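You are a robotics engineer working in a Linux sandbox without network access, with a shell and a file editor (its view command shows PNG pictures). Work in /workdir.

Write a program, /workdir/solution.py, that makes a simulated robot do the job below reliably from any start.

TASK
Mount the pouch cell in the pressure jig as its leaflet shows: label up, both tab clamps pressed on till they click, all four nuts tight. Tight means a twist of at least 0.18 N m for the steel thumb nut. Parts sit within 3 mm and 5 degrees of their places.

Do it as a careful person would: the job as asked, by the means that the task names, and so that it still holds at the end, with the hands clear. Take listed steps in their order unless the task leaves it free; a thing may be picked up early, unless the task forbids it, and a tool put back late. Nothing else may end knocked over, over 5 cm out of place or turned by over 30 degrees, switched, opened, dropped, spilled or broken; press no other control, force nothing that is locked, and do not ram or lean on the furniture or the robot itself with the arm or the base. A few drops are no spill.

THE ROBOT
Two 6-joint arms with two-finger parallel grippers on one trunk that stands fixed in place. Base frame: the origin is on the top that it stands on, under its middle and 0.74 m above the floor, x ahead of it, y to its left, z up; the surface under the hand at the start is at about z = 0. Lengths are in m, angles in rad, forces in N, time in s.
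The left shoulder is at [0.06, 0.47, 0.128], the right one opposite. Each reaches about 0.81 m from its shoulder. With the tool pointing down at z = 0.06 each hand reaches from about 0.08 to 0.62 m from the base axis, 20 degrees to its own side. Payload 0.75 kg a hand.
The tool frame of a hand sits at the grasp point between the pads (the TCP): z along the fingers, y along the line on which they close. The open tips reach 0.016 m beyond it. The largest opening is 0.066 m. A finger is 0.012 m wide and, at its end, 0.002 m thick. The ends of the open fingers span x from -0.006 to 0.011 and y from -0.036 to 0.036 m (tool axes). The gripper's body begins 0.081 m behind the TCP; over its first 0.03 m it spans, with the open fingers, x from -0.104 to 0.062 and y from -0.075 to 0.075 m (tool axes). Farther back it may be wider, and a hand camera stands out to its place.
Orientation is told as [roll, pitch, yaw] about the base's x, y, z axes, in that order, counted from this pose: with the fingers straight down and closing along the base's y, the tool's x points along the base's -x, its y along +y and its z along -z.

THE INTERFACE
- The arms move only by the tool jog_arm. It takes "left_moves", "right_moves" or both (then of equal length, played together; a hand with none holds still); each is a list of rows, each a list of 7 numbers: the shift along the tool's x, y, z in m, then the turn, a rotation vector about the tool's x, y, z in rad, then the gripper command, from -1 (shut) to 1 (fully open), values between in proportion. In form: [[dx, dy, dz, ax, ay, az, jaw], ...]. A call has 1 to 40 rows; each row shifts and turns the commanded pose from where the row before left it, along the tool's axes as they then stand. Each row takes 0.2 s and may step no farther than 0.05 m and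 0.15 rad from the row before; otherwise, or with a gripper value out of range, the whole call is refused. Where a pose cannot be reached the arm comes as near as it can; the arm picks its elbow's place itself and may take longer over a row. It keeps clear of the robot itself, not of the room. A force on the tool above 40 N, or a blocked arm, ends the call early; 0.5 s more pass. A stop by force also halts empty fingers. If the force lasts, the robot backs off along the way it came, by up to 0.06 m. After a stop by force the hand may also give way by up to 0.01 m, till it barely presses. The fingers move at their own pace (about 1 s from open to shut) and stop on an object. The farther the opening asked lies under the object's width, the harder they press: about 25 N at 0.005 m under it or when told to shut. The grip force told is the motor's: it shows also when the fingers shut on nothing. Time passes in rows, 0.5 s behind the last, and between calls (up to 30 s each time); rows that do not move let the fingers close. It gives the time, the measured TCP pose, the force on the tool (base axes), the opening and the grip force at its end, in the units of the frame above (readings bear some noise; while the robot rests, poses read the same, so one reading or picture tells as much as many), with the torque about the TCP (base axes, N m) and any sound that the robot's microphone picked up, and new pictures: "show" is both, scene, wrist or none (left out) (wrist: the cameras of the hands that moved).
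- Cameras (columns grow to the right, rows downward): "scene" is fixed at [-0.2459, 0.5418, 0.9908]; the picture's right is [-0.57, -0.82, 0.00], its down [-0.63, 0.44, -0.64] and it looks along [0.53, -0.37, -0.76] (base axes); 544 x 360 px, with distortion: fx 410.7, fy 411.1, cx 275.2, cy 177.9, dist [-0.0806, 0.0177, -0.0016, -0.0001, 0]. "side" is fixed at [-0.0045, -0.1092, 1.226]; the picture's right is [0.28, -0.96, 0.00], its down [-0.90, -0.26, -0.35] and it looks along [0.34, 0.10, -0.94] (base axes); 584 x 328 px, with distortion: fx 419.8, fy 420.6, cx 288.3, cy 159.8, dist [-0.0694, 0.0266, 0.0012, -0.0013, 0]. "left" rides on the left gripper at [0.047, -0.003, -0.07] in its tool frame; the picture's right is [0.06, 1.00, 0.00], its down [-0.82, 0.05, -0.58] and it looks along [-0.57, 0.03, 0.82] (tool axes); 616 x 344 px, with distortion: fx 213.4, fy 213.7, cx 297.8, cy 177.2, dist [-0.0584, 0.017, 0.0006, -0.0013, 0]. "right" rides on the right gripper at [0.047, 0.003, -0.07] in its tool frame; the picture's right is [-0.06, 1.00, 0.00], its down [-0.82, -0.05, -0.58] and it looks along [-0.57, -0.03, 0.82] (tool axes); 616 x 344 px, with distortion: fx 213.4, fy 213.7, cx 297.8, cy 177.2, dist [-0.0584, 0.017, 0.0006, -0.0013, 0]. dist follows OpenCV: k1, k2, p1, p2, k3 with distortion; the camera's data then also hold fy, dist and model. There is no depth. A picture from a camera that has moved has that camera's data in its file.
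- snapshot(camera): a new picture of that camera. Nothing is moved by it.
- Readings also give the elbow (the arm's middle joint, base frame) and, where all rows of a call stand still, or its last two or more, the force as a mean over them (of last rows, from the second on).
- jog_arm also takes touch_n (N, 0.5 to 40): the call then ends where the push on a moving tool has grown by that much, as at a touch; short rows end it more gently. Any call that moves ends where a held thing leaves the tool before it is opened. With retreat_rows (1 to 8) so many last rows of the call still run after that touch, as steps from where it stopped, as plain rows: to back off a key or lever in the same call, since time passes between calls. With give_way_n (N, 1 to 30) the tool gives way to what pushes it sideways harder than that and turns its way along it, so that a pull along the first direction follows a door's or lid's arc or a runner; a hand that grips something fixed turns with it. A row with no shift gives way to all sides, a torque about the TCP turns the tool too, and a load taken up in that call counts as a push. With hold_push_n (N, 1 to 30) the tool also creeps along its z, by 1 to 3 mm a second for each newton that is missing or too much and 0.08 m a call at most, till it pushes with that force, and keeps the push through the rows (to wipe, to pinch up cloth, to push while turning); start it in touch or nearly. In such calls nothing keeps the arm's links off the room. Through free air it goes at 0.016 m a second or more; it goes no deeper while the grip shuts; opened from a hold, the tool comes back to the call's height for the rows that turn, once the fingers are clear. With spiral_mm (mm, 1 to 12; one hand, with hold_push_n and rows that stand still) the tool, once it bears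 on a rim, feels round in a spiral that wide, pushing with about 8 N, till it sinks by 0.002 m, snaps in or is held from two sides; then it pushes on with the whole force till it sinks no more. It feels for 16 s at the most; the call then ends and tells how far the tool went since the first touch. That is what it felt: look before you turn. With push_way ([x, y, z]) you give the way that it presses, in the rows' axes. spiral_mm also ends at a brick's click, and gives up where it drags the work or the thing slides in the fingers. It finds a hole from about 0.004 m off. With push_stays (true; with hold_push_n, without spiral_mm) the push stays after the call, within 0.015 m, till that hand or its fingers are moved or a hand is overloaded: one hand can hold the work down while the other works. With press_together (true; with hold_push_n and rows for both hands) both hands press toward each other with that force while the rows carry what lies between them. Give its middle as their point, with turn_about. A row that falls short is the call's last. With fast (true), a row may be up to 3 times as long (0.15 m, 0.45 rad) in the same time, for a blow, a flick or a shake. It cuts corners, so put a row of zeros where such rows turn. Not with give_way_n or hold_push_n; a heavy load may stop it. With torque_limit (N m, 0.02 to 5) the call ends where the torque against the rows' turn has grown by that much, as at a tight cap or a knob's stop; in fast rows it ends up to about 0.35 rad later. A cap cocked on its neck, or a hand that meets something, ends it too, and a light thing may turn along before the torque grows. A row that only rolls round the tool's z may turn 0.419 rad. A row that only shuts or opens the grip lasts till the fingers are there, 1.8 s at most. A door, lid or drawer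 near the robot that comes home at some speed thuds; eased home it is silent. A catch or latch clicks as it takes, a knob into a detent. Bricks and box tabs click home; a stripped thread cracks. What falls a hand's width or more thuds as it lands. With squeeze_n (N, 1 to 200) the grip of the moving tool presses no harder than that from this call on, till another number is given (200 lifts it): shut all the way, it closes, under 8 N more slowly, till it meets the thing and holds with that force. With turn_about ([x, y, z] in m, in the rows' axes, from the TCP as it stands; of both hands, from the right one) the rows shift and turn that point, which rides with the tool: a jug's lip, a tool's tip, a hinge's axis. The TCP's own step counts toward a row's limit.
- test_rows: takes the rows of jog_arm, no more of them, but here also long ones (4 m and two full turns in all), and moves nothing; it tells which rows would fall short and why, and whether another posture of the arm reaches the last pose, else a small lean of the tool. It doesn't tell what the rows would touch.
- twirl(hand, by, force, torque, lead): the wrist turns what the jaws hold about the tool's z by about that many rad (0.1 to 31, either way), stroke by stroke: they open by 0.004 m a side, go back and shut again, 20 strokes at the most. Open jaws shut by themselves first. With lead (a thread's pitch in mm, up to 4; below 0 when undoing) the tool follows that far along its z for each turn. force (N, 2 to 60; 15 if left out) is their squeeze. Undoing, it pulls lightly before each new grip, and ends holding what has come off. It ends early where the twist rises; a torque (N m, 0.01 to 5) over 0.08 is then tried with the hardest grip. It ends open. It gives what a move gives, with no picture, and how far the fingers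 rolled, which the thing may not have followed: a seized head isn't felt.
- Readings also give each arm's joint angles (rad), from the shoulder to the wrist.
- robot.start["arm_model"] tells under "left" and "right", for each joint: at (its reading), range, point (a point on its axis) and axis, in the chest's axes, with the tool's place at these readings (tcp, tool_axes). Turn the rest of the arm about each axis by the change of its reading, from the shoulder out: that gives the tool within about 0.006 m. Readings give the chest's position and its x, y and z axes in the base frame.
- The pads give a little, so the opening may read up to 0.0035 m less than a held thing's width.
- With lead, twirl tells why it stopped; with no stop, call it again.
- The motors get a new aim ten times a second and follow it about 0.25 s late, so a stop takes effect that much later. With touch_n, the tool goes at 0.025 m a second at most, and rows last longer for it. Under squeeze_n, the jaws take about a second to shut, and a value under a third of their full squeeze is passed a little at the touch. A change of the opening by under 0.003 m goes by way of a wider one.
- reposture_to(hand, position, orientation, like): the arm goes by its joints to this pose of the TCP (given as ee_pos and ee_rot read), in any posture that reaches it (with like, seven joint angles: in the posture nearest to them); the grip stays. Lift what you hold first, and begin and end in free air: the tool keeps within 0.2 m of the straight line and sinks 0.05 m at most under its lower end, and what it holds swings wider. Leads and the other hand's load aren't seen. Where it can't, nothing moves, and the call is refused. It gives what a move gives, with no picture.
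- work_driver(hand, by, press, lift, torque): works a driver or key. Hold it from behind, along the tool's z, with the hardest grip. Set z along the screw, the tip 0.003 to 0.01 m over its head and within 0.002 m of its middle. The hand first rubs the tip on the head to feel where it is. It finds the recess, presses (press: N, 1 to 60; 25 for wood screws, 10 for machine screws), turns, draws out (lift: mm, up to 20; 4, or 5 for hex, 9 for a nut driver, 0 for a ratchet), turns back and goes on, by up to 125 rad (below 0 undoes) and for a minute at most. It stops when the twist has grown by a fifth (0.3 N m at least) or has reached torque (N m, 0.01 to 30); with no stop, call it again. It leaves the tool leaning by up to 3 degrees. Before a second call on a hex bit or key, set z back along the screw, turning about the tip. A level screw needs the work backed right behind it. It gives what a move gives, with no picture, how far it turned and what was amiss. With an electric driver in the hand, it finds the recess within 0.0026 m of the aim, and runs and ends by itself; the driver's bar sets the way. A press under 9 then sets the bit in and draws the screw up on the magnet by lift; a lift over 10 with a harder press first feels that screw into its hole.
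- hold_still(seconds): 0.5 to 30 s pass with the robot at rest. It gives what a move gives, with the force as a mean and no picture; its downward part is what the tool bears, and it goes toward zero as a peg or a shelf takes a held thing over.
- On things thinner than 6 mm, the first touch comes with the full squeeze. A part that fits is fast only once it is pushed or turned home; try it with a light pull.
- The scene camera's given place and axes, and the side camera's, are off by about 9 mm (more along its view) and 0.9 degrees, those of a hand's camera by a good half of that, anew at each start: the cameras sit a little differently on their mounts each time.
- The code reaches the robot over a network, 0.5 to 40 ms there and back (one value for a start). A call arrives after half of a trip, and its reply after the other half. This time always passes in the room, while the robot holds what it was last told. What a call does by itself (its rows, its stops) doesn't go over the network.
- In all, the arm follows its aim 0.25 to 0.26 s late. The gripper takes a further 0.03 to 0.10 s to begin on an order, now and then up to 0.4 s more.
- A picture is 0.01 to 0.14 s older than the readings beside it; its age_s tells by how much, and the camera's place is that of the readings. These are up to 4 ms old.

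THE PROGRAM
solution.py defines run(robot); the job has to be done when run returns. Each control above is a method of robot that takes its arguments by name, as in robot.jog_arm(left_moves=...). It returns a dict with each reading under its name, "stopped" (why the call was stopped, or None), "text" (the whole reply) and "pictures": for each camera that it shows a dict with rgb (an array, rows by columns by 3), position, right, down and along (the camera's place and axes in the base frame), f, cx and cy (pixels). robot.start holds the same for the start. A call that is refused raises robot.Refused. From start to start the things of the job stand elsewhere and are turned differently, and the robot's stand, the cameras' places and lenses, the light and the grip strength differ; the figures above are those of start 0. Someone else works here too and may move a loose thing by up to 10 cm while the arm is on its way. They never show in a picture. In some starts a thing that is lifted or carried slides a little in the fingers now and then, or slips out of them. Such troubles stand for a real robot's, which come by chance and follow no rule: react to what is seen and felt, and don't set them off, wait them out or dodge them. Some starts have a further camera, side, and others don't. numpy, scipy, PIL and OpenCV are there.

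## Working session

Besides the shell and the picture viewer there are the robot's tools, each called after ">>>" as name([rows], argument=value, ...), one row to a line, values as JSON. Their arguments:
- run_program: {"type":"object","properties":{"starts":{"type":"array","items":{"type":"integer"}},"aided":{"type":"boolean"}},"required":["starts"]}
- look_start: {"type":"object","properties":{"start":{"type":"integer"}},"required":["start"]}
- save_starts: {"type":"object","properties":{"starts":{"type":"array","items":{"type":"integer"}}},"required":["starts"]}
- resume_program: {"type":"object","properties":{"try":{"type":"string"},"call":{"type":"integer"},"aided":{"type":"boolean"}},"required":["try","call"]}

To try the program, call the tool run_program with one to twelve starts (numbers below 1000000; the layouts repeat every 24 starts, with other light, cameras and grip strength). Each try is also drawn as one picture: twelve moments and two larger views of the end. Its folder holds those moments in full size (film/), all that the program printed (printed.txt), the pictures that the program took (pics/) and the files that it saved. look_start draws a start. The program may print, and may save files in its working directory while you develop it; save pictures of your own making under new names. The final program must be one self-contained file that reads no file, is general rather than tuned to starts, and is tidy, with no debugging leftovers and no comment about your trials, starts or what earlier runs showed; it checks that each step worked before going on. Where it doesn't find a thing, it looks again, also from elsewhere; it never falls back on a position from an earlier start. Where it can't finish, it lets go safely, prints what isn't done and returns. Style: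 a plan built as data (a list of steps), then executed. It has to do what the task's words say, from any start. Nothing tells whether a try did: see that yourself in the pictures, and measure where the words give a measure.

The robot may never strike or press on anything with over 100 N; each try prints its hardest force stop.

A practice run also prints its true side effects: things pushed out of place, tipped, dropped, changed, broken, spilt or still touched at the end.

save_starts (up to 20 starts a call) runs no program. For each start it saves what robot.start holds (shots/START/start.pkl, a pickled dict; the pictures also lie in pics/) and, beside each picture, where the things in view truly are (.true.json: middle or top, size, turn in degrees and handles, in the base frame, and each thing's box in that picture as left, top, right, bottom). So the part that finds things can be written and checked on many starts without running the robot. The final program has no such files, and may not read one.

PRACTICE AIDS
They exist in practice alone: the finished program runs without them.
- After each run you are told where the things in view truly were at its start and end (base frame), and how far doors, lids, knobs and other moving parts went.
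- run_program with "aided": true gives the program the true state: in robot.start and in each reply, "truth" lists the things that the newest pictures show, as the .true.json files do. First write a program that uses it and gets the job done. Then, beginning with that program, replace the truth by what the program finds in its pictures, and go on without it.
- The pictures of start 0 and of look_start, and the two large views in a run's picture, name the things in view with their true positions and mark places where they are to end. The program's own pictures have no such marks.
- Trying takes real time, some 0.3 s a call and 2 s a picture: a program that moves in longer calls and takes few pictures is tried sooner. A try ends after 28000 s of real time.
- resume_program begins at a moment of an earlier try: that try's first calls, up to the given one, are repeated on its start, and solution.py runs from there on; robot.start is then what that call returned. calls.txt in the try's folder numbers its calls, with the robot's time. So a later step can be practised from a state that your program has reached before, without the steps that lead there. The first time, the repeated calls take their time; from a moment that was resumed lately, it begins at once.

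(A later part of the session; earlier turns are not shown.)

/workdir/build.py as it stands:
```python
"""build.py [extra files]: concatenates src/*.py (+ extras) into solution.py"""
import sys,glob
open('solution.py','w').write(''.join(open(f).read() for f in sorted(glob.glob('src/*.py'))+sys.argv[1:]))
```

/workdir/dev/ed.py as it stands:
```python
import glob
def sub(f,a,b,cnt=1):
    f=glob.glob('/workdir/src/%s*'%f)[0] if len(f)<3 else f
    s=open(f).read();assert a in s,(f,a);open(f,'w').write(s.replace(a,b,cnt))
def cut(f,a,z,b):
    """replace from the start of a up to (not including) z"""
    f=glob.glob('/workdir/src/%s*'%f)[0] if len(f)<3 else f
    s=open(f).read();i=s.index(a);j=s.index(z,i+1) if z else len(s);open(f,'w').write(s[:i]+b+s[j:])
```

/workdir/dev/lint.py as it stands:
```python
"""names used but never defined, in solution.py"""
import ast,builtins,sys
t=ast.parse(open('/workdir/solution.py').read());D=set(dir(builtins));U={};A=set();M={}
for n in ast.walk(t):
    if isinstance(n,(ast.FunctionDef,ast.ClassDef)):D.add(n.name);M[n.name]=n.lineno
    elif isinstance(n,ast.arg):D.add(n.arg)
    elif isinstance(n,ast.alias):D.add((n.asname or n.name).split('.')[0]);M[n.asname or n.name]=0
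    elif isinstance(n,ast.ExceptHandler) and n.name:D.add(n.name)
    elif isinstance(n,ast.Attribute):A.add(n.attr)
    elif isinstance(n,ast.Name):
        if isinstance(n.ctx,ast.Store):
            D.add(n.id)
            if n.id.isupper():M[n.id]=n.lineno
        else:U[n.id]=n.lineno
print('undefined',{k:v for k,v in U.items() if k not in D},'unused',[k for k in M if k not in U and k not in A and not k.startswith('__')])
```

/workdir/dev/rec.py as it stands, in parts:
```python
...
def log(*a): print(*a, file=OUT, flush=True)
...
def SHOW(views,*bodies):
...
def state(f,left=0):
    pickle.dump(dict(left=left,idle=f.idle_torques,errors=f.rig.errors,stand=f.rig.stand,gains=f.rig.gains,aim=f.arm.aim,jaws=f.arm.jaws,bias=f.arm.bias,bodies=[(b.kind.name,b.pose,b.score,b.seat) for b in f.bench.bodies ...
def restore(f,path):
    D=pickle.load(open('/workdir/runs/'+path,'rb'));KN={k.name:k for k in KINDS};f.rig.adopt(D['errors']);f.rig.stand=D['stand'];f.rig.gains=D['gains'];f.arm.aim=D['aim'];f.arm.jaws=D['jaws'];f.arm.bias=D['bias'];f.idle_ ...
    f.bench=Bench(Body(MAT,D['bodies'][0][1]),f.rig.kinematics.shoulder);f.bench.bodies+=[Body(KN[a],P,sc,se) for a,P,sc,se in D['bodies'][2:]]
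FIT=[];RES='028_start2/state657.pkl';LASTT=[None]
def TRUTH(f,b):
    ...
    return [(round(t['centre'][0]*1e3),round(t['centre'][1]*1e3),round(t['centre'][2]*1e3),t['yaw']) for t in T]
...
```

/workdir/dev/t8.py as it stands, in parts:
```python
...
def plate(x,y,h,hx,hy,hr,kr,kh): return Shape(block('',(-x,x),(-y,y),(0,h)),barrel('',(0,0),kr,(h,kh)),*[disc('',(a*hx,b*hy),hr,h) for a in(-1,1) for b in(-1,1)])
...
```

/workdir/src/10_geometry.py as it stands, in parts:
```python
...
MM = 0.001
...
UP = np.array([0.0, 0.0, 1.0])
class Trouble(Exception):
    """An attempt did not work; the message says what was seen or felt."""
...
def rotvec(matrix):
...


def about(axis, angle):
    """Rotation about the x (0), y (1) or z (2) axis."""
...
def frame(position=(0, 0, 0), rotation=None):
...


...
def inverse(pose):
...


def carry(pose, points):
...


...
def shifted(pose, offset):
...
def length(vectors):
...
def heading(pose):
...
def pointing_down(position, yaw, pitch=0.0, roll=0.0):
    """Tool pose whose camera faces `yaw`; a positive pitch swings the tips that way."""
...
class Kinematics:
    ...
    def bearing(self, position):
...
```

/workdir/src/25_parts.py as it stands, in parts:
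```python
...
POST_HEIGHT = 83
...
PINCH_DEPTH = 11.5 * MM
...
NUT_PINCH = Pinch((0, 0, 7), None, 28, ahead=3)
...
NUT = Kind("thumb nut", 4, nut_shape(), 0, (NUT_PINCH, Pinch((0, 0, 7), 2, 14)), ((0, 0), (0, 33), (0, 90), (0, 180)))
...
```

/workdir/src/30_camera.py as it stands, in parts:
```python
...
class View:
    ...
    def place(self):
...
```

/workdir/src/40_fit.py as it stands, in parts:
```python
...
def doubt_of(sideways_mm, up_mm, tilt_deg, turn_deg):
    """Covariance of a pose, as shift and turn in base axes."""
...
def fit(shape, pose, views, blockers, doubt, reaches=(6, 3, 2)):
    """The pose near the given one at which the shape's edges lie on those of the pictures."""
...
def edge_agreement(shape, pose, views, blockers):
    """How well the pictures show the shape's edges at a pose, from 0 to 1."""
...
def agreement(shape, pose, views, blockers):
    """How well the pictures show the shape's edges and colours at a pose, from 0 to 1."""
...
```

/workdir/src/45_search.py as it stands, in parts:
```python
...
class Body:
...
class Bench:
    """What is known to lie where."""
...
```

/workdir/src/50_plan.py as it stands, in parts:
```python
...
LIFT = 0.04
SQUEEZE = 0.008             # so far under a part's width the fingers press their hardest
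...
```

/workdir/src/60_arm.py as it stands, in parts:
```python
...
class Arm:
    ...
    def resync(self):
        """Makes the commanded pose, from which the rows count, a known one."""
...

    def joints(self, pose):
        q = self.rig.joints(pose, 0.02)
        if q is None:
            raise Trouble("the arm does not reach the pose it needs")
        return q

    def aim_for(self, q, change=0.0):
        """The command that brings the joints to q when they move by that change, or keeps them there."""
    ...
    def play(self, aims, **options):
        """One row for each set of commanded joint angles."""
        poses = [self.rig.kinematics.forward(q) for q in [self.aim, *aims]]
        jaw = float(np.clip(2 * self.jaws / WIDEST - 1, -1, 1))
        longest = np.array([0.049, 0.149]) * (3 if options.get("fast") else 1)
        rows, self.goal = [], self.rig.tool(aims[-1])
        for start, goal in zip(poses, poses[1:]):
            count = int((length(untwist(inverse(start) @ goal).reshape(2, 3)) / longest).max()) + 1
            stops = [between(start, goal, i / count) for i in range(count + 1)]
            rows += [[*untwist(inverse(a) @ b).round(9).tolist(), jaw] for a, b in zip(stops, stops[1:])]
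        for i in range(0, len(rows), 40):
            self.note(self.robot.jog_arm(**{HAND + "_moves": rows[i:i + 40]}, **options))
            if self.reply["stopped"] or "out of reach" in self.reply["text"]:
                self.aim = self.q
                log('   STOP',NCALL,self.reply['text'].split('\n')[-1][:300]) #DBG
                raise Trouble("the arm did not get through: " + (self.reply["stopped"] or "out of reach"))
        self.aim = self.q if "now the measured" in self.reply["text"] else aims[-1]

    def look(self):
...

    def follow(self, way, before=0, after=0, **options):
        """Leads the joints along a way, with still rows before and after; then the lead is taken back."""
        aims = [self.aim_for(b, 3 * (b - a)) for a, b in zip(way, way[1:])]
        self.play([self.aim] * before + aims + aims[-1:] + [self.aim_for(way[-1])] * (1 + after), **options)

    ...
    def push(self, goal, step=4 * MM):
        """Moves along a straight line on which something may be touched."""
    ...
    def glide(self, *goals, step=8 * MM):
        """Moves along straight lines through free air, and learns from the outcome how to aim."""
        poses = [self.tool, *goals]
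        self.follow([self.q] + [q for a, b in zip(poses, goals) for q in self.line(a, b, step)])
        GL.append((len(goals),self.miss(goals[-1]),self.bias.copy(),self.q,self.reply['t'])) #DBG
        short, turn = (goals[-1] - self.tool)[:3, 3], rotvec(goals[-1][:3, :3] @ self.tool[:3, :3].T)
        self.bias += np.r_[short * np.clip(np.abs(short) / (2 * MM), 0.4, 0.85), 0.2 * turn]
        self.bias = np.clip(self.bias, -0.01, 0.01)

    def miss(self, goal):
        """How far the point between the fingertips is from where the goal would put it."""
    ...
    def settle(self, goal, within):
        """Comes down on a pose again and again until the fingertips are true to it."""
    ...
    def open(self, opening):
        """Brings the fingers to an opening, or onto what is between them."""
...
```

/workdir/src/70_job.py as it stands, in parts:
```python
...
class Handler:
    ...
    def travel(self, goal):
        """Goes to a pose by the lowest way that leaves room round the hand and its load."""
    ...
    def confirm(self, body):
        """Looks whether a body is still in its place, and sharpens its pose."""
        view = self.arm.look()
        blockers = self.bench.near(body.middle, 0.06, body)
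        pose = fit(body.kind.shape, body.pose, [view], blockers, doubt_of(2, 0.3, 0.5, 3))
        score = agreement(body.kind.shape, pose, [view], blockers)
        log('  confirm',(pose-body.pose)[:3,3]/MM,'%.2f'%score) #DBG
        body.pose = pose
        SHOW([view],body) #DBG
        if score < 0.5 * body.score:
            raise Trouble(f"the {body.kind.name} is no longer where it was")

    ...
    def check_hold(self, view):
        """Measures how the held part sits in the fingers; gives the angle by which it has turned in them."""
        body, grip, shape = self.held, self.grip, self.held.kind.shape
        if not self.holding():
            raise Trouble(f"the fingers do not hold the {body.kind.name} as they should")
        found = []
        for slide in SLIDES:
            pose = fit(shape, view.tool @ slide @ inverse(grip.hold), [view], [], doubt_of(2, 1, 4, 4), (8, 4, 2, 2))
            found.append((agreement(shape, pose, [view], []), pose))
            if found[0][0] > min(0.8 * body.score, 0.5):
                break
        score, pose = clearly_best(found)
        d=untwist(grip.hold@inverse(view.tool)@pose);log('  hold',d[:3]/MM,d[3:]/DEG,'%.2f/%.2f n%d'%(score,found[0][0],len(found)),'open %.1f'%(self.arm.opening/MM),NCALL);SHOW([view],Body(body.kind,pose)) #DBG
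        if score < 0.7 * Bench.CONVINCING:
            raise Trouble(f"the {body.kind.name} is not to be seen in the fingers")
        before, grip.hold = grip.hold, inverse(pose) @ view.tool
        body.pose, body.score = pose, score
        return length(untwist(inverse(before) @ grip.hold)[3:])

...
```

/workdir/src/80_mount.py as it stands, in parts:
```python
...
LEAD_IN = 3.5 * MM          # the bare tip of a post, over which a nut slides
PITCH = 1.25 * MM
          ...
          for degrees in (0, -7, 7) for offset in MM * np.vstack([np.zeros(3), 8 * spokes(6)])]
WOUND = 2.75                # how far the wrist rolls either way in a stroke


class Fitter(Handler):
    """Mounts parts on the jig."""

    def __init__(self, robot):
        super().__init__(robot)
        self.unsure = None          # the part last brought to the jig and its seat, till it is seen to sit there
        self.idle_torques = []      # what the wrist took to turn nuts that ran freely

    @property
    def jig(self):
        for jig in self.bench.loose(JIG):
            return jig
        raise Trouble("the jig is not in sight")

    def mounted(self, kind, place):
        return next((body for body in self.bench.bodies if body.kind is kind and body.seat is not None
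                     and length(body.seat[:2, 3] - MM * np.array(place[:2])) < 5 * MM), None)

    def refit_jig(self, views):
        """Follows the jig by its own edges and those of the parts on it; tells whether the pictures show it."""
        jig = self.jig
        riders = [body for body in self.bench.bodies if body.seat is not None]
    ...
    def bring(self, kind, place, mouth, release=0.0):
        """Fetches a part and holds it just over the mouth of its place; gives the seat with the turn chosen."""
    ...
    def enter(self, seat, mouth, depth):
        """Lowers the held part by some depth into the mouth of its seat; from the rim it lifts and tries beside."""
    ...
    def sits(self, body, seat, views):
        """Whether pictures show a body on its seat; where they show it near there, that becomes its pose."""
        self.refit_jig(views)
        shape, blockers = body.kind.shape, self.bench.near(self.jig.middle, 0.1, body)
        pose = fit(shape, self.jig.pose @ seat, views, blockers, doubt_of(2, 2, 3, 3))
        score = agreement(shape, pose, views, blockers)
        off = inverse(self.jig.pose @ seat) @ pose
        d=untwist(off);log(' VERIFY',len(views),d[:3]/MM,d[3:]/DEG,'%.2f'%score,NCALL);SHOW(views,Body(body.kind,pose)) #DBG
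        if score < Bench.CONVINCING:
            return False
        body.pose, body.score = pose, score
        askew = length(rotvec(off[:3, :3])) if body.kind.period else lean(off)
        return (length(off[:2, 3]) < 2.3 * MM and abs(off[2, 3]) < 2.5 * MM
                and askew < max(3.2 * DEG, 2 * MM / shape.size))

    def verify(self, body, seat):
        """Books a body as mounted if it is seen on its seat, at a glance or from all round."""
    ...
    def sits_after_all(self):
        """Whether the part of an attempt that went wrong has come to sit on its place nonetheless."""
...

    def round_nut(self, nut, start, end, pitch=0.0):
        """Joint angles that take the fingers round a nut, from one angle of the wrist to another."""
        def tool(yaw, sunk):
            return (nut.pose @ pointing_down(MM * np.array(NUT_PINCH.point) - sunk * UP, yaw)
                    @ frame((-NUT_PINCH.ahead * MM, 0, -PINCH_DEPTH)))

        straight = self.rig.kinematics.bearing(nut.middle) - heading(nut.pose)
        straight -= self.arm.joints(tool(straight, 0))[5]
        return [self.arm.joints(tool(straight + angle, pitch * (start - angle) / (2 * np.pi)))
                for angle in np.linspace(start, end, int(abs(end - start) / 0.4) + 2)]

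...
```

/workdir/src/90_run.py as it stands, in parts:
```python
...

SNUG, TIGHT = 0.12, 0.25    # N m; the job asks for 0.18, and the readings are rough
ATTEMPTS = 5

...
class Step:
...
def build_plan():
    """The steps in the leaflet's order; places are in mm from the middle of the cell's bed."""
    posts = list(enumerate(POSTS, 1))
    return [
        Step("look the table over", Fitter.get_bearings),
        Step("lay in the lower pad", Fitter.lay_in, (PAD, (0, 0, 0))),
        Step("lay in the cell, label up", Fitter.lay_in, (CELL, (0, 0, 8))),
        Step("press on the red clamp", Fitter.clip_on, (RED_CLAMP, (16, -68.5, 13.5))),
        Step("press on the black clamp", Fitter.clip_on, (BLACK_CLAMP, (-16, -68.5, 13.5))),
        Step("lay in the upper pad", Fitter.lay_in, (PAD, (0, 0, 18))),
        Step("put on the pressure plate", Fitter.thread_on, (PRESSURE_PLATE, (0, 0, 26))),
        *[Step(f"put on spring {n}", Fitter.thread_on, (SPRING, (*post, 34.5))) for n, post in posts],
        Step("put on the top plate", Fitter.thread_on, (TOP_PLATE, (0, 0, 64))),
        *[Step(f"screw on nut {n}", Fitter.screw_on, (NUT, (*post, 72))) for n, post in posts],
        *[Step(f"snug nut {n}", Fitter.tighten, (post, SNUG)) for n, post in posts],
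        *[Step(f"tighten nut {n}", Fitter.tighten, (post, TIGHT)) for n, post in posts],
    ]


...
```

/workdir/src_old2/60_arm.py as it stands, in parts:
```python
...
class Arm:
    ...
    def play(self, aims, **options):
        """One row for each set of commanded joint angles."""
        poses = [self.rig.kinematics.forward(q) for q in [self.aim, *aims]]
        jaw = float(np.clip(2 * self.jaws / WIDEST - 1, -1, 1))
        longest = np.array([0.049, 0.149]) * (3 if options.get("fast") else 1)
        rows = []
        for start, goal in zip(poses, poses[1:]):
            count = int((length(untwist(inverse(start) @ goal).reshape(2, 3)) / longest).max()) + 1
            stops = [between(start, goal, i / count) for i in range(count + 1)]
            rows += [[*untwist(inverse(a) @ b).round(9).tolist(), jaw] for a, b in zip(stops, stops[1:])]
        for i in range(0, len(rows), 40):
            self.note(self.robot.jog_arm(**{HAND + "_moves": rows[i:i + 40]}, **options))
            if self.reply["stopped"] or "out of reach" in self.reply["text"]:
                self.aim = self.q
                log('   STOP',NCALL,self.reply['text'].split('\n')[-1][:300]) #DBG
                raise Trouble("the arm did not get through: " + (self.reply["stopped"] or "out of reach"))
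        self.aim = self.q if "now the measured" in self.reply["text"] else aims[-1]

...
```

```bash
cd /workdir && ls runs/029_start2 runs/028_start2 | head -60; cat dev/tx.py; python dev/tx.py 029_start2 1 200 400 | grep -v snapshot | tail -42 | cut -c1-420
```

```text
runs/028_start2:
calls.pkl
calls.txt
dbg.pkl
film
film.png
log.txt
pics
printed.txt
shown.pkl
solution.py
state584.pkl
state657.pkl

runs/029_start2:
calls.pkl
calls.txt
dbg.pkl
film
film.png
log.txt
pics
printed.txt
shown.pkl
solution.py
state657.pkl
state672.pkl
state688.pkl
state704.pkl
state722.pkl
state741.pkl
state762.pkl
from load import *
import re
L=calls(sys.argv[1])
for i in range(int(sys.argv[2]),min(len(L),int(sys.argv[3]))):
    if L[i]['name']=='snapshot':continue
    r=L[i]['r'];t=[l for l in r['text'].split('\n') if not re.match(r'(left_|right_|chest|t:)',l)]
    print(i,L[i]['name'][:5],r['t'],np.array(r['left_ee_pos'])*1e3,r['left_ft_force'],'%.1f'%(r['left_opening']*1e3),' '.join(t)[:int(sys.argv[4]) if len(sys.argv)>4 else 300])
47 jog_a 1209.5 [291.1 168.9 149.2] [2.8, -3.1, -0.1] 40.3 left joints allow a turn about the tool's z of: [5.236, -0.698]
48 jog_a 1211.2 [347.2 267.6 149.7] [5.6, -3.8, 0.9] 41.8 left joints allow a turn about the tool's z of: [5.76, -0.175]
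50 jog_a 1213.4 [348.2 266.8 126.2] [5.7, -3.8, 1.5] 41.8 left joints allow a turn about the tool's z of: [5.76, -0.175]
51 jog_a 1214.7 [348.7 265.8 111.3] [-2.1, 1.3, -1.4] 41.8 left joints allow a turn about the tool's z of: [5.76, -0.175]
52 jog_a 1216.7 [348.6 265.9 110.8] [-2.2, 1.6, -2.8] 41.8 left joints allow a turn about the tool's z of: [5.76, -0.175]
53 jog_a 1218.6 [349.  265.6 110.6] [-4.7, 3.4, -2.3] 41.8 left joints allow a turn about the tool's z of: [5.76, -0.175]
55 jog_a 1221.0 [349.1 265.5 110.7] [-0.4, 0.3, 0.2] 25.7 left joints allow a turn about the tool's z of: [5.76, -0.175]
56 jog_a 1222.0 [349.2 265.4 110.6] [-2.8, 2.0, 1.7] 25.9 left joints allow a turn about the tool's z of: [5.76, -0.349] stopped in row 3 (left hand): the torque grew by the amount asked; the commanded pose is now the measured one
58 jog_a 1223.0 [349.2 265.3 110.6] [-2.6, 2.0, 0.1] 26.0 left joints allow a turn about the tool's z of: [5.76, -0.349]
59 jog_a 1224.1 [350.  264.4 110.5] [0.2, -0.4, -0.9] 26.1 left joints allow a turn about the tool's z of: [5.76, -0.349] stopped in row 3 (left hand): the torque grew by the amount asked; the commanded pose is now the measured one
61 jog_a 1225.1 [350.  264.4 110.6] [0.6, 0.1, 0.0] 26.3 left joints allow a turn about the tool's z of: [5.76, -0.349]
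62 jog_a 1228.5 [351.1 263.8 110.2] [-4.3, 3.2, 0.7] 25.3 left joints allow a turn about the tool's z of: [5.061, -0.873] stopped in row 11 (left hand): the torque grew by the amount asked; the commanded pose is now the measured one
64 jog_a 1230.2 [351.1 263.8 110.2] [-4.2, 2.2, -1.2] 40.1 left joints allow a turn about the tool's z of: [5.061, -0.873]
65 jog_a 1232.1 [351.7 263.5 148.1] [0.4, 0.6, -1.5] 40.1 left joints allow a turn about the tool's z of: [5.061, -1.047]
66 jog_a 1233.7 [293.4 262.9 149.1] [5.2, -4.1, 1.1] 42.1 left joints allow a turn about the tool's z of: [5.76, -0.175]
68 jog_a 1235.8 [292.1 263.9 126.1] [-3.4, 2.8, -2.2] 42.1 left joints allow a turn about the tool's z of: [5.76, -0.175]
69 jog_a 1237.1 [291.4 264.1 111.5] [-2.1, 3.1, -0.7] 42.1 left joints allow a turn about the tool's z of: [5.76, -0.175]
70 jog_a 1239.0 [291.  265.4 111.7] [-1.0, 0.7, -2.3] 42.1 left joints allow a turn about the tool's z of: [5.76, -0.175]
72 jog_a 1241.6 [290.4 264.7 111.7] [-3.0, 2.8, -0.9] 27.0 left joints allow a turn about the tool's z of: [5.76, -0.175]
73 jog_a 1246.5 [291.9 264.4 111.5] [-0.8, 0.1, 0.4] 25.4 left joints allow a turn about the tool's z of: [4.887, -1.047] stopped in row 11 (left hand): the torque grew by the amount asked; the commanded pose is now the measured one
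75 jog_a 1248.5 [289.2 266.3 109.6] [2.3, -1.8, -1.1] 37.3 left joints allow a turn about the tool's z of: [5.76, -0.175]
77 jog_a 1250.6 [289.4 266.5 109.7] [3.1, -2.9, -0.3] 25.5 left joints allow a turn about the tool's z of: [5.76, -0.175]
78 jog_a 1251.9 [289.8 267.  109.8] [-0.8, 1.7, 0.6] 25.2 left joints allow a turn about the tool's z of: [5.585, -0.349] stopped in row 3 (left hand): the torque grew by the amount asked; the commanded pose is now the measured one
80 jog_a 1252.9 [289.8 266.9 109.8] [0.3, 1.5, 1.4] 25.2 left joints allow a turn about the tool's z of: [5.585, -0.349]
81 jog_a 1254.0 [290.1 267.2 109.8] [0.7, 1.7, -0.5] 25.2 left joints allow a turn about the tool's z of: [5.585, -0.349] stopped in row 3 (left hand): the torque grew by the amount asked; the commanded pose is now the measured one
83 jog_a 1255.2 [290.5 266.6 109.5] [2.8, -2.9, 1.2] 40.1 left joints allow a turn about the tool's z of: [5.585, -0.349]
84 jog_a 1257.0 [289.2 267.5 147.4] [-1.2, 1.5, -3.8] 40.1 left joints allow a turn about the tool's z of: [5.585, -0.349]
85 jog_a 1258.9 [351.4 169.3 152.2] [-7.4, 6.7, -3.9] 42.3 left joints allow a turn about the tool's z of: [5.76, -0.175]
87 jog_a 1261.3 [353.2 168.  128.8] [-1.4, 1.7, -0.5] 42.3 left joints allow a turn about the tool's z of: [5.76, -0.175]
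88 jog_a 1262.8 [353.  166.2 111. ] [4.2, -4.5, -0.2] 42.3 left joints allow a turn about the tool's z of: [5.76, -0.175]
89 jog_a 1264.8 [350.4 164.9 111.5] [-1.1, 0.9, -2.1] 42.3 left joints allow a turn about the tool's z of: [5.76, -0.175]
91 jog_a 1267.4 [350.8 165.2 111.6] [0.0, 0.7, -0.2] 26.6 left joints allow a turn about the tool's z of: [5.76, -0.175]
92 jog_a 1270.5 [352.2 165.5 111.2] [3.0, -2.5, 2.8] 26.6 left joints allow a turn about the tool's z of: [5.236, -0.698] stopped in row 8 (left hand): the torque grew by the amount asked; the commanded pose is now the measured one
94 jog_a 1272.3 [347.1 163.  111.6] [4.5, -5.0, 0.4] 37.3 left joints allow a turn about the tool's z of: [5.76, -0.175]
96 jog_a 1274.5 [350.6 166.2 111.8] [1.8, 0.0, -0.7] 27.3 left joints allow a turn about the tool's z of: [5.76, -0.175]
97 jog_a 1277.7 [352.3 166.1 111.9] [0.7, -0.8, 0.2] 25.5 left joints allow a turn about the tool's z of: [5.236, -0.873] stopped in row 8 (left hand): the torque grew by the amount asked; the commanded pose is now the measured one
99 jog_a 1279.5 [346.8 162.6 110.6] [5.4, -5.2, 1.2] 37.4 left joints allow a turn about the tool's z of: [5.76, -0.175]
101 jog_a 1281.8 [350.4 165.8 110.8] [1.4, -0.6, 0.2] 26.8 left joints allow a turn about the tool's z of: [5.76, -0.175]
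102 jog_a 1286.2 [353.1 166.4 111. ] [0.1, -1.0, 1.3] 25.4 left joints allow a turn about the tool's z of: [4.887, -1.047] stopped in row 12 (left hand): the torque grew by the amount asked; the commanded pose is now the measured one
104 jog_a 1287.4 [353.  166.4 111. ] [0.7, -0.2, 0.9] 40.5 left joints allow a turn about the tool's z of: [4.887, -1.047]
105 jog_a 1289.1 [348.  165.2 149.5] [4.2, -3.7, 0.4] 40.5 left joints allow a turn about the tool's z of: [4.887, -1.047]
106 jog_a 1290.3 [342.6 164.5 167.5] [2.7, -3.0, -0.4] 40.5 left joints allow a turn about the tool's z of: [4.887, -1.047]
```

```bash
cd /workdir && cat > dev/e1.py <<'EOF'
from ed import *
cut('60','    @property\n    def wrist_torque','    def joints','''    @property
    def resisted(self):
        """Whether the last turn ended at its torque limit."""
        return "torque grew" in self.reply["text"]

''')
sub('60','''            if self.reply["stopped"] or "out of reach"''','''            if self.resisted:
                break
            if self.reply["stopped"] or "out of reach"''')
sub('60','''        short, turn = (goals[-1] - self.tool)[:3, 3], rotvec(goals[-1][:3, :3] @ self.tool[:3, :3].T)
''','''        self.learn()

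    def learn(self):
        """Corrects the aim by what the last move, made in free air, has missed."""
        short, turn = (self.goal - self.tool)[:3, 3], rotvec(self.goal[:3, :3] @ self.tool[:3, :3].T)
''')
sub('60','"""Moves along straight lines through free air, and learns from the outcome how to aim."""','"""Moves along straight lines through free air."""')
sub('60','rows, self.goal = [], self.rig.tool(aims[-1])','rows = []')
sub('60','''    def follow(self, way, before=0, after=0, **options):
        """Leads the joints along a way, with still rows before and after; then the lead is taken back."""
''','''    def follow(self, way, wait=0, **options):
        """Leads the joints along a way, after some still rows; then the lead is taken back."""
        self.goal = self.rig.tool(way[-1])
''')
sub('60','[self.aim] * before + aims + aims[-1:] + [self.aim_for(way[-1])] * (1 + after)','[self.aim] * wait + aims + aims[-1:] + [self.aim_for(way[-1])]')

sub('70','''            found.append((agreement(shape, pose, [view], []), pose))
            if found[0][0] > min(0.8 * body.score, 0.5):''','''            found.append((edge_agreement(shape, pose, [view], []), pose))
            if found[0][0] > 0.56:''')
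sub('70','''        if score < 0.7 * Bench.CONVINCING:
            raise Trouble(f"the {body.kind.name} is not to be seen in the fingers")''','''        if score < Bench.CONVINCING:
            raise Trouble(f"the {body.kind.name} is not to be seen in the fingers")''')
sub('70','body.pose, body.score = pose, score\n        return length','body.pose = pose\n        return length')

sub('80','''        self.idle_torques = []      # what the wrist took to turn nuts that ran freely
''','')
sub('80','''WOUND = 2.75                # how far the wrist rolls either way in a stroke
''','''WOUND = 2.75                # how far the wrist rolls either way in a stroke
SNUG = 0.1                  # N m
TIGHT = (0.24, 0.24, 0.23, 0.22, 0.21, 0.2, 0.19, 0.185)    # N m, stroke by stroke: weak fingers slip early
''')
cut('80','    def round_nut',None,'''    def round_nut(self, nut, start, end, pitch=0.0, step=0.4):
        """Joint angles that take the fingers round a nut, from one angle of the wrist to another."""
        def tool(yaw, sunk):
            return (nut.pose @ pointing_down(MM * np.array(NUT_PINCH.point) - sunk * UP, yaw)
                    @ frame((-NUT_PINCH.ahead * MM, 0, -PINCH_DEPTH)))

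        straight = self.rig.kinematics.bearing(nut.middle) - heading(nut.pose)
        straight -= self.arm.joints(tool(straight, 0))[5]
        return [self.arm.joints(tool(straight + angle, pitch * (start - angle) / (2 * np.pi)))
                for angle in np.linspace(start, end, int(abs(end - start) / step) + 2)]

    def spot_nut(self, nut):
        """Finds a nut on its post anew, and with it the axis to turn about."""
        view = self.arm.look()
        self.refit_jig([view])
        seen = fit(NUT.shape, nut.pose, [view], [], doubt_of(2, 1, 0.3, 1), (10, 5, 2))
        score = edge_agreement(NUT.shape, seen, [view], [])
        off = (inverse(nut.pose) @ seen)[:3, 3]
        log('   nut',off/MM,'z %.1f %.2f'%((nut.seat[2,3]+off[2])/MM,score),NCALL,TRUTH(self,nut));SHOW([view],Body(NUT,seen)) #DBG
        if score < Bench.CONVINCING or length(off[:2]) > 4 * MM:
            raise Trouble("the nut is not to be seen on its post")
        nut.seat = shifted(nut.seat, 0.5 * off[2] * UP)
        nut.pose = self.jig.pose @ nut.seat @ frame(off * [1, 1, 0])

    def reach_nut(self, nut):
        """Brings the open fingers, wound back, round a nut on its post."""
        arm = self.arm
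        arm.jaws = (NUT_PINCH.width + 14) * MM
        self.travel(shifted(self.rig.tool(self.round_nut(nut, WOUND, WOUND)[0]), LIFT * UP))
        self.spot_nut(nut)
        around = self.rig.tool(self.round_nut(nut, WOUND, WOUND)[0])
        arm.glide(shifted(around, 16 * MM * UP))
        arm.glide(around)
        arm.settle(around, MM)
        self.spot_nut(nut)

    def wind_back(self, nut):
        self.arm.jaws = (NUT_PINCH.width + 10) * MM
        self.arm.follow(self.round_nut(nut, self.arm.q[5], WOUND), wait=2, fast=True)
        log('   back',self.arm.miss(self.arm.goal)/MM) #DBG
        self.arm.learn()
        self.spot_nut(nut)

    def turn_nut(self, nut, angle, torque, step):
        """Grips a nut and turns it on by an angle; tells whether it has resisted with that torque before."""
        arm, start = self.arm, self.arm.q[5]
        arm.open(NUT_PINCH.width * MM - SQUEEZE)
        if abs(arm.opening - (NUT_PINCH.width - 1) * MM) > 3 * MM:
            raise Trouble("the fingers have not closed on the nut")
        log('   grip %.1f %.1fN'%(arm.opening/MM,arm.reply['left_gripper_force']),carry(inverse(arm.tool),nut.middle)/MM,arm.reply['left_ft_force']) #DBG
        arm.follow(self.round_nut(nut, start, start - angle, PITCH, step), fast=True, torque_limit=torque)
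        resisted = arm.resisted
        log('   turn %.2f of %.1f lim %.2f %s z %.1f T %.3f op %.1f'%(start-arm.q[5],angle,torque,resisted,nut.seat[2,3]/MM,arm.reply['left_torque'][2],arm.opening/MM),carry(inverse(arm.tool),nut.middle)/MM,arm.reply['left_ft_force']) #DBG
        if resisted and torque > SNUG:
            # The wrist overruns the stop and comes back, which may undo the nut a little.
            arm.follow(self.round_nut(nut, arm.q[5], arm.q[5] - 2.5 * step, PITCH, step))
            log('   on %.2f T %.3f op %.1f'%(start-arm.q[5],arm.reply['left_torque'][2],arm.opening/MM),carry(inverse(arm.tool),nut.middle)/MM,arm.reply['left_ft_force']) #DBG
        sunk = frame(PITCH * (arm.q[5] - start) / (2 * np.pi) * UP)
        nut.seat, nut.pose = nut.seat @ sunk, nut.pose @ sunk
        return resisted

    def leave_nut(self):
        self.arm.open((NUT_PINCH.width + 12) * MM)
        self.arm.push(shifted(self.arm.tool, LIFT * UP), 10 * MM)
        self.arm.resync()

    def screw_on(self, kind, place):
        """Sets a nut on its post and runs it down till it is snug on the top plate."""
        self.sits_after_all()
        nut = self.mounted(kind, place)
        if nut and self.verify(nut, nut.seat):
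            self.reach_nut(nut)
        else:
            seat = self.bring(kind, (*place[:2], POST_HEIGHT - LEAD_IN / MM), LEAD_IN)
            self.enter(seat, LEAD_IN, 4.5 * MM)
            nut, self.held, self.unsure = self.held, None, None
            nut.seat, nut.pose = frame((*MM * np.array(place[:2]), seat[2, 3])), self.jig.pose @ seat
        for _ in range(12):
            gap = nut.seat[2, 3] - place[2] * MM
            if self.turn_nut(nut, self.arm.q[5] + WOUND, SNUG, 0.4 if gap > 1.3 * MM else 0.25) and gap < 3 * MM:
                return self.leave_nut()
            self.wind_back(nut)
        raise Trouble("the nut does not run down its post")

    def tighten(self, place):
        """Turns a nut on in short strokes till it resists with more than the twist that the job asks for."""
        nut = self.mounted(NUT, place)
        self.reach_nut(nut)
        for torque in TIGHT:
            if self.turn_nut(nut, 0.9, torque, 0.12):
                print(f"The nut at {place} resists {torque} N m.")
                self.arm.open((NUT_PINCH.width + 12) * MM);self.spot_nut(nut) #DBG
                return self.leave_nut()
            self.wind_back(nut)
        raise Trouble("the nut does not get tight")
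''')
sub('90','''SNUG, TIGHT = 0.12, 0.25    # N m; the job asks for 0.18, and the readings are rough
''','')
sub('90','''        *[Step(f"snug nut {n}", Fitter.tighten, (post, SNUG)) for n, post in posts],
        *[Step(f"tighten nut {n}", Fitter.tighten, (post, TIGHT)) for n, post in posts],''','''        *[Step(f"tighten nut {n}", Fitter.tighten, (post,)) for n, post in posts],
        *[Step(f"go over nut {n} again", Fitter.tighten, (post,)) for n, post in posts],''')
sub('/workdir/dev/rec.py','idle=f.idle_torques,','')
sub('/workdir/dev/rec.py',";f.idle_torques=D.get('idle',[])",'')
sub('/workdir/dev/rec.py','028_start2/state657','025_start2/state584')
EOF
cd dev && python e1.py && cd .. && python build.py dev/rec.py && python dev/lint.py; grep -n "arm.goal\|\.goal" src/*
```

```text
undefined {} unused ['LOG']
src/60_arm.py:17:        self.goal = None            # where the last move was meant to take the tool
src/60_arm.py:95:        self.goal = self.rig.tool(way[-1])
src/60_arm.py:118:        short, turn = (self.goal - self.tool)[:3, 3], rotvec(self.goal[:3, :3] @ self.tool[:3, :3].T)
src/70_job.py:232:            self.bench.mishaps.append(arm.goal)
src/80_mount.py:260:        log('   back',self.arm.miss(self.arm.goal)/MM) #DBG
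```

>>> resume_program(try="025_start2", call=584, aided=true)

```text
start 2: the program ran to its end; ended at 1459 s after 289 calls; force stops 0; side effects: none; picture: runs/030_start2/film.png
truly, at the start (base frame, m): jig base middle [0.297, 0.21, 0.056], turned -90.0 degrees; silicone pad middle [0.124, 0.134, 0.004], turned -18.0 degrees; silicone pad middle [0.275, 0.469, 0.01], turned 69.0 degrees; pouch cell middle [0.41, 0.414, 0.011], turned 11.0 degrees; pressure plate middle [0.476, 0.237, 0.02], turned 73.0 degrees; black top plate middle [0.487, 0.099, 0.021], turned 2.0 degrees; blue spring middle [0.288, 0.366, 0.021], turned -23.0 degrees; blue spring middle [0.131, 0.309, 0.015], turned 138.0 degrees; blue spring middle [0.308, 0.301, 0.021], turned -171.0 degrees; blue spring middle [0.269, 0.107, 0.021], turned -144.0 degrees; black tab clamp middle [0.328, 0.081, 0.016], turned -124.0 degrees; red tab clamp middle [0.245, 0.305, 0.016], turned -62.0 degrees; steel thumb nut middle [0.164, 0.211, 0.007], turned 131.0 degrees; steel thumb nut middle [0.555, -0.072, 0.007], turned 141.0 degrees; steel thumb nut middle [0.205, 0.024, 0.011], turned 21.0 degrees; steel thumb nut middle [0.395, -0.026, 0.013], turned 77.0 degrees
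truly, at the end (base frame, m): jig base middle [0.296, 0.212, 0.056], turned -91.0 degrees; pouch cell middle [0.3, 0.212, 0.034], turned -91.0 degrees; pressure plate middle [0.319, 0.212, 0.061], turned 89.0 degrees; black top plate middle [0.319, 0.212, 0.1], turned -91.0 degrees; blue spring middle [0.35, 0.261, 0.07], turned -24.0 degrees; blue spring middle [0.29, 0.262, 0.07], turned 43.0 degrees; black tab clamp middle [0.25, 0.229, 0.041], turned -91.0 degrees; red tab clamp middle [0.25, 0.197, 0.041], turned -90.0 degrees; steel thumb nut middle [0.348, 0.161, 0.1], turned 60.0 degrees; steel thumb nut middle [0.288, 0.162, 0.1], turned 162.0 degrees; steel thumb nut middle [0.35, 0.261, 0.1], turned -28.0 degrees; steel thumb nut middle [0.29, 0.262, 0.1], turned 30.0 degrees; grey t-shirt middle [0.37, -0.468, 0.03], its own corners (two of the hem, then the upper outer ends) [[0.424, -0.538, 0.005], [0.407, -0.556, 0.006], [0.341, -0.51, 0.005], [0.358, -0.532, 0.005]], the middle of its top edge [0.337, -0.41, 0.032], 14% lying open; jig kit board middle [0.375, 0.21, 0.01], turned -90.0 degrees; laundry basket middle [0.375, -0.35, 0.042], turned -90.0 degrees; teal t-shirt middle [0.351, -0.265, 0.031], its own corners (two of the hem, then the upper outer ends) [[0.385, -0.35, 0.063], [0.339, -0.342, 0.021], [0.515, -0.314, 0.032], [0.288, -0.35, 0.039]], the middle of its top edge [0.398, -0.311, 0.006], 15% lying open
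The nut at (-50, -30) resists 0.185 N m.
tighten nut 2: the nut does not get tight
The nut at (50, 30) resists 0.23 N m.
The nut at (50, -30) resists 0.23 N m.
The nut at (-50, 30) resists 0.23 N m.
The nut at (-50, -30) resists 0.24 N m.
The nut at (50, 30) resists 0.24 N m.
The nut at (50, -30) resists 0.24 N m.
The nut at (-50, 30) resists 0.24 N m.
The cell is mounted.
```

```bash
cd /workdir && ./lg 030_start2 | grep -v '  jig' | cut -c1-150 | awk 'NR<62 || NR>130' | head -150
```

```text
== screw on nut 4 [584] 957.1 21:20
 inspect thumb nut [205.2  22.3  11.8] moved [-0.6  0.5 -0. ] lean 36 score 0.60
 plan 8.8 (0.7, 16)
  confirm [-0.  -0.1 -0.1] 0.85
  confirm [0.1 0.  0.1] 0.73
   settle 3 [-0.1 -0.3 -0.5] bias [ 0.7  0.8 -1.3]
  closed 25.3 19.8N
  hold [-0.1 -0.2 -0.3] [-0.3  0.1 -0. ] 0.62/0.62 n1 open 25.3 [602]
  hold [-0.5  0.4  0.5] [-0.6  0.8  0. ] 0.40/0.40 n20 open 25.3 [604]
 inspect thumb nut [181.3  20.8   8.8] moved [ 0.7  1.  -0.9] lean 0 score 0.64
 plan 0.1 None
  confirm [-0.1  0.1  0.1] 0.57
  confirm [0.2 0.1 0. ] 0.60
   settle 2 [-0.6 -0.1 -0.2] bias [ 0.6  0.9 -1. ]
  closed 26.8 19.8N
  hold [ 0.2 -0.   0.4] [-1.  -1.1  0. ] 0.66/0.66 n1 open 26.8 [624]
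  hold [-0.2  0.4  0. ] [2.9 2.1 0. ] 0.63/0.63 n1 open 26.8 [626]
  bare 0.50
  post [-0.2  0.3  0. ] 0.65 [626]
  hold [ 0.1 -0.2  0.2] [-0.2  0.   0. ] 0.57/0.57 n1 open 26.8 [628]
   settle 2 [-0.   0.   0.6] bias [-0.6  1.4 -1.4]
   enter [0. 0.] [0.2 0.  1.9] [-1.1, 1.5, 3.0]
   grip 26.7 19.6N [ 3.4 -0.2  9.9] [-3.1, 2.0, 1.6]
   turn 2.86 of 2.9 lim 0.10 False z 79.5 T 0.000 op 26.3 [3.1 0.2 9.2] [-1.1, -0.7, -1.1]
   back [-0.1  0.6 -0.6]
   nut [-0.1  0.3  0.5] z 79.4 0.67 [635] [(350, 260, 107, -116.0), (298, 210, 56, -90.0)]
   grip 26.1 19.5N [ 3.6 -0.   9. ] [-0.8, -0.2, 0.2]
   turn 5.49 of 5.5 lim 0.10 False z 79.2 T -0.050 op 25.4 [2.6 0.1 8.1] [-1.6, 1.5, -0.1]
   back [ 0.8 -0.4 -0.3]
   nut [-0.1  0.3  0.4] z 78.5 0.64 [639] [(350, 260, 106, -80.0), (298, 210, 56, -90.0)]
   grip 25.6 19.0N [ 2.  -0.1  9.2] [6.1, -4.5, 1.1]
   turn 5.49 of 5.5 lim 0.10 False z 78.3 T -0.010 op 25.6 [2.4 0.2 8. ] [1.6, -1.8, 1.7]
   back [-0.3  0.6 -0.4]
   nut [-0.2  0.2  0. ] z 77.2 0.66 [643] [(350, 260, 105, -35.0), (297, 210, 56, -90.0)]
   grip 25.3 19.5N [ 2.9 -0.   9.5] [-1.9, 1.9, -0.2]
   turn 5.49 of 5.5 lim 0.10 False z 77.2 T 0.040 op 25.3 [ 3.  -0.1  8.3] [6.2, -5.3, 1.0]
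   back [ 0.2 -0.1 -0.2]
   nut [-0.2  0.2  0.3] z 76.4 0.64 [647] [(350, 260, 104, 10.0), (297, 210, 56, -90.0)]
   grip 25.4 19.7N [ 3.  -0.   9.5] [0.0, 0.1, 0.8]
   turn 5.48 of 5.5 lim 0.10 False z 76.3 T 0.000 op 25.4 [2.9 0.2 8.1] [4.4, -2.8, 0.7]
   back [ 0.2  1.1 -0.3]
   nut [-0.3  0.2  0.1] z 75.2 0.64 [651] [(350, 261, 103, 55.0), (297, 210, 56, -90.0)]
   grip 25.1 19.5N [ 3.6 -0.2  9.6] [-2.4, 2.1, -0.6]
   turn 5.49 of 5.5 lim 0.10 False z 75.2 T 0.040 op 25.1 [ 3.7 -0.1  8.2] [4.0, -2.9, 1.2]
   back [-1.  -0.2 -0.9]
   nut [-0.2  0.1  0.1] z 74.2 0.63 [655] [(349, 261, 101, 99.0), (297, 210, 56, -90.0)]
   grip 25.2 19.3N [ 3.4 -0.2  8.9] [1.5, -0.8, -0.4]
   turn 5.48 of 5.5 lim 0.10 False z 74.1 T 0.040 op 25.2 [3.8 0.  7.9] [0.3, -0.3, -0.4]
   back [-0.7  0.3 -0.3]
   nut [-0.1  0.1  0.2] z 73.2 0.62 [659] [(349, 261, 100, 145.0), (297, 210, 56, -90.0)]
   grip 25.2 20.0N [ 3.6 -0.2  9.4] [1.9, -1.4, 0.2]
   turn 1.03 of 5.5 lim 0.10 True z 73.1 T -0.060 op 25.2 [ 3.4 -0.1  9.3] [-2.1, 1.3, 1.2]
== tighten nut 1 [664] 1115.4 21:27
   nut [-0.  -0.1  0.9] z 73.3 0.63 [666] [(289, 260, 101, 58.0), (297, 210, 56, -90.0)]
   settle 0 [-0.2  0.2 -0.4] bias [-0.4  0.2 -1.6]
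   nut [0.1 0.2 0.4] z 73.2 0.57 [669] [(289, 260, 101, 58.0), (297, 210, 56, -90.0)]
   grip 26.6 19.5N [ 3.3 -0.1  9.3] [0.4, -1.2, 0.6]
   turn 0.90 of 0.9 lim 0.24 False z 73.0 T 0.050 op 26.3 [ 3.2 -0.1  9.1] [3.2, -3.8, 0.9]
   back [ 0.   0.7 -1.3]
   nut [-0.1 -0.   0.5] z 73.4 0.58 [673] [(289, 260, 101, 6.0), (297, 210, 56, -90.0)]
   grip 25.3 18.4N [ 3.7 -0.   8.3] [1.5, -0.9, 0.8]
   back [ 0.8 -0.7  0.2]
   nut [ 0.4  0.5 -0.2] z 73.1 0.66 [761] [(350, 161, 100, 172.0), (297, 210, 56, -90.0)]
   grip 26.1 19.7N [ 2.7 -0.3 10.2] [-2.3, 1.4, -0.1]
   turn 0.88 of 0.9 lim 0.24 False z 73.2 T 0.210 op 25.3 [ 2.5 -0.4 10. ] [-1.0, 1.0, -0.5]
   back [ 0.   0.3 -0.1]
   nut [0.3 0.8 0.3] z 73.3 0.66 [765] [(350, 161, 100, 128.0), (297, 211, 56, -90.0)]
   grip 25.6 19.7N [ 3.7 -0.2  9.6] [2.3, -2.3, -0.5]
   turn 0.59 of 0.9 lim 0.23 True z 73.2 T -0.230 op 25.3 [ 3.6 -0.3  9.4] [2.8, -1.3, 1.1]
   on 0.84 T 0.350 op 25.3 [ 3.6 -0.5  9.6] [2.6, -1.3, -7.4]
   nut [0.2 0.5 0.1] z 73.2 0.62 [770] [(350, 161, 100, 87.0), (297, 210, 56, -90.0)]
== tighten nut 3 [773] 1303.6 21:35
   nut [ 0.5 -0.4  0.9] z 73.4 0.72 [775] [(290, 160, 100, -82.0), (297, 210, 56, -90.0)]
   settle 1 [-0.  -0.6  0.7] bias [-0.6  0.3 -1.4]
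   nut [ 0.3 -0.2  0.1] z 73.0 0.65 [779] [(290, 160, 100, -82.0), (297, 210, 56, -90.0)]
   grip 26.8 19.3N [ 2.3 -0.  10.4] [1.0, -2.5, -0.3]
   turn 0.90 of 0.9 lim 0.24 False z 73.0 T 0.070 op 26.8 [ 2.  -0.3 10.3] [0.8, -2.4, 0.6]
   back [ 0.4 -1.1 -0.8]
   nut [ 0.2 -0.  -0.2] z 72.6 0.68 [783] [(290, 160, 100, -134.0), (297, 210, 56, -90.0)]
   grip 26.3 19.7N [1.9 0.1 9.1] [3.7, -4.0, 0.5]
   turn 0.89 of 0.9 lim 0.24 False z 72.7 T 0.200 op 27.3 [ 2.7 -0.2  9.3] [1.4, -2.7, 0.5]
   back [ 0.  -0.  -0.6]
   nut [ 0.4 -0.1  0.1] z 72.6 0.66 [787] [(290, 160, 100, -173.0), (297, 211, 56, -90.0)]
   grip 26.8 19.8N [ 3.1 -0.1  9.2] [-0.7, -1.5, 0.8]
   turn 0.72 of 0.9 lim 0.23 True z 72.6 T -0.190 op 25.4 [ 4.4 -0.4  9.6] [3.4, -2.4, 4.2]
   on 0.98 T 0.230 op 26.0 [ 5.9 -0.7  9.5] [-2.8, 4.2, -10.4]
   nut [-0.3 -1.   0.6] z 73.0 0.71 [792] [(290, 160, 100, 170.0), (297, 211, 56, -90.0)]
== tighten nut 4 [795] 1339.1 21:37
   nut [ 0.3 -0.2 -0.2] z 72.7 0.70 [797] [(349, 261, 100, 86.0), (297, 211, 56, -90.0)]
   settle 0 [ 0.6 -0.1  1.2] bias [-0.2 -0.2 -1.3]
   nut [ 0.2 -0.1  0.1] z 72.9 0.64 [800] [(349, 261, 100, 86.0), (297, 211, 56, -90.0)]
   grip 26.6 19.8N [ 2.1 -0.  10.9] [2.1, -1.0, 0.5]
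   turn 0.91 of 0.9 lim 0.24 False z 72.8 T 0.020 op 26.6 [ 2.1 -0.3 10.4] [-2.1, 0.8, 3.0]
   back [ 1.1  0.  -0.6]
   nut [ 0.2 -0.1 -0.1] z 72.6 0.63 [804] [(349, 261, 100, 34.0), (297, 211, 56, -90.0)]
   grip 27.0 19.9N [ 1.6 -0.2  9.3] [4.8, -3.5, -0.5]
   turn 0.90 of 0.9 lim 0.24 False z 72.6 T 0.050 op 25.5 [ 2.8 -0.1  9.2] [-0.2, -0.8, 0.3]
   back [ 0.   0.  -0.2]
   nut [ 0.2 -0.1 -0. ] z 72.4 0.64 [808] [(349, 261, 100, 2.0), (297, 211, 56, -90.0)]
   grip 26.1 19.8N [ 3.  -0.2  9.6] [-3.2, 2.1, -0.3]
   turn 0.61 of 0.9 lim 0.23 True z 72.4 T -0.280 op 25.5 [ 3.  -0.3  9.9] [-4.7, 3.1, -0.5]
   on 0.86 T 0.260 op 27.0 [ 1.4 -0.2  9.7] [1.9, -2.5, -2.6]
   nut [ 0.6 -0.1  0.7] z 72.9 0.52 [813] [(349, 261, 100, -26.0), (297, 211, 56, -90.0)]
== go over nut 1 again [816] 1372.9 21:39
   nut [-0.2 -0.2 -0.1] z 72.8 0.65 [818] [(289, 261, 100, 65.0), (297, 211, 56, -90.0)]
   settle 0 [ 0.3 -0.3  0.4] bias [-0.4  0.2 -0.7]
   nut [-0.2 -0.1 -0. ] z 72.9 0.57 [821] [(289, 261, 100, 65.0), (297, 211, 56, -90.0)]
   grip 27.0 19.6N [ 2.5 -0.1 10.1] [0.9, -1.7, 0.1]
   turn 0.88 of 0.9 lim 0.24 False z 72.9 T 0.300 op 25.2 [ 0.9 -0.4  9.9] [-0.3, -2.6, 2.4]
   back [ 0.1 -0.4 -0.5]
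   nut [-0.1 -0.1 -0.1] z 72.6 0.59 [825] [(289, 261, 100, 44.0), (297, 211, 56, -90.0)]
   grip 25.4 19.6N [ 2.4 -0.2  9.2] [3.5, -2.6, 0.2]
   turn 0.22 of 0.9 lim 0.24 True z 72.7 T -0.150 op 25.4 [1.8 0.2 9.4] [0.3, 1.1, -0.9]
   on 0.48 T 0.350 op 26.7 [ 0.6 -0.2  9.9] [-1.9, -0.5, -12.3]
   nut [-0.5 -0.1  0.1] z 72.6 0.54 [830] [(290, 261, 100, 31.0), (297, 211, 56, -90.0)]
== go over nut 2 again [833] 1402.8 21:40
   nut [0.  0.5 0.4] z 73.5 0.74 [835] [(350, 161, 100, 86.0), (297, 211, 56, -90.0)]
   settle 0 [0.  0.1 0.8] bias [ 0.1  0.1 -1. ]
   nut [ 0.5  0.8 -0.3] z 73.0 0.66 [838] [(350, 161, 100, 86.0), (297, 211, 56, -90.0)]
   grip 25.3 19.6N [ 3.1 -0.  10.8] [-4.0, 3.6, -0.5]
   turn 0.49 of 0.9 lim 0.24 True z 73.2 T -0.180 op 25.0 [ 2.7 -0.2 10.7] [1.2, -2.0, 0.9]
   on 0.75 T 0.270 op 26.7 [-0.4 -0.5 11.7] [-3.9, 1.5, -9.9]
   nut [ 0.4  0.5 -0. ] z 73.0 0.63 [843] [(350, 161, 100, 61.0), (297, 211, 56, -90.0)]
== go over nut 3 again [846] 1421.7 21:41
   nut [ 0.6 -0.4  0.7] z 73.4 0.74 [848] [(290, 161, 100, 170.0), (297, 211, 56, -90.0)]
   settle 0 [-0.   0.2  0.8] bias [-0.3  0.1 -0.8]
   nut [ 0.4 -0.2 -0.1] z 73.0 0.68 [851] [(290, 161, 100, 170.0), (297, 211, 56, -90.0)]
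   grip 25.1 19.8N [ 2.7 -0.2 10.6] [0.3, -1.3, 0.6]
   turn 0.09 of 0.9 lim 0.24 True z 73.0 T -0.260 op 25.1 [ 2.6 -0.2 10.6] [2.9, -2.4, 2.3]
   on 0.33 T 0.300 op 26.2 [ 1.7 -2.3 10.8] [-3.7, 3.0, -9.9]
   nut [-0.1 -0.7 -0.1] z 72.8 0.69 [856] [(288, 162, 100, 162.0), (296, 212, 56, -91.0)]
== go over nut 4 again [859] 1438.3 21:42
   nut [ 0.4 -0.2 -0.1] z 72.5 0.69 [861] [(350, 261, 100, -28.0), (296, 212, 56, -91.0)]
   settle 0 [-0.8  0.4  0.3] bias [-0.8 -0.3 -1.2]
   nut [ 0.3 -0.2  0. ] z 72.5 0.63 [864] [(350, 261, 100, -28.0), (296, 212, 56, -91.0)]
   grip 25.9 19.7N [ 2.9 -0.  10. ] [-2.5, 2.3, -0.3]
   turn 0.73 of 0.9 lim 0.24 True z 72.5 T -0.020 op 25.5 [-0.8  0.2  9.7] [0.7, -1.8, -0.4]
   on 1.02 T 0.110 op 26.1 [-3.7 -0.1 10. ] [2.2, -6.3, -4.7]
   nut [ 0.6 -0.1  0.5] z 72.8 0.49 [869] [(350, 261, 100, -28.0), (296, 212, 56, -91.0)]
== ALL DONE [872] 1457.7 21:43
```

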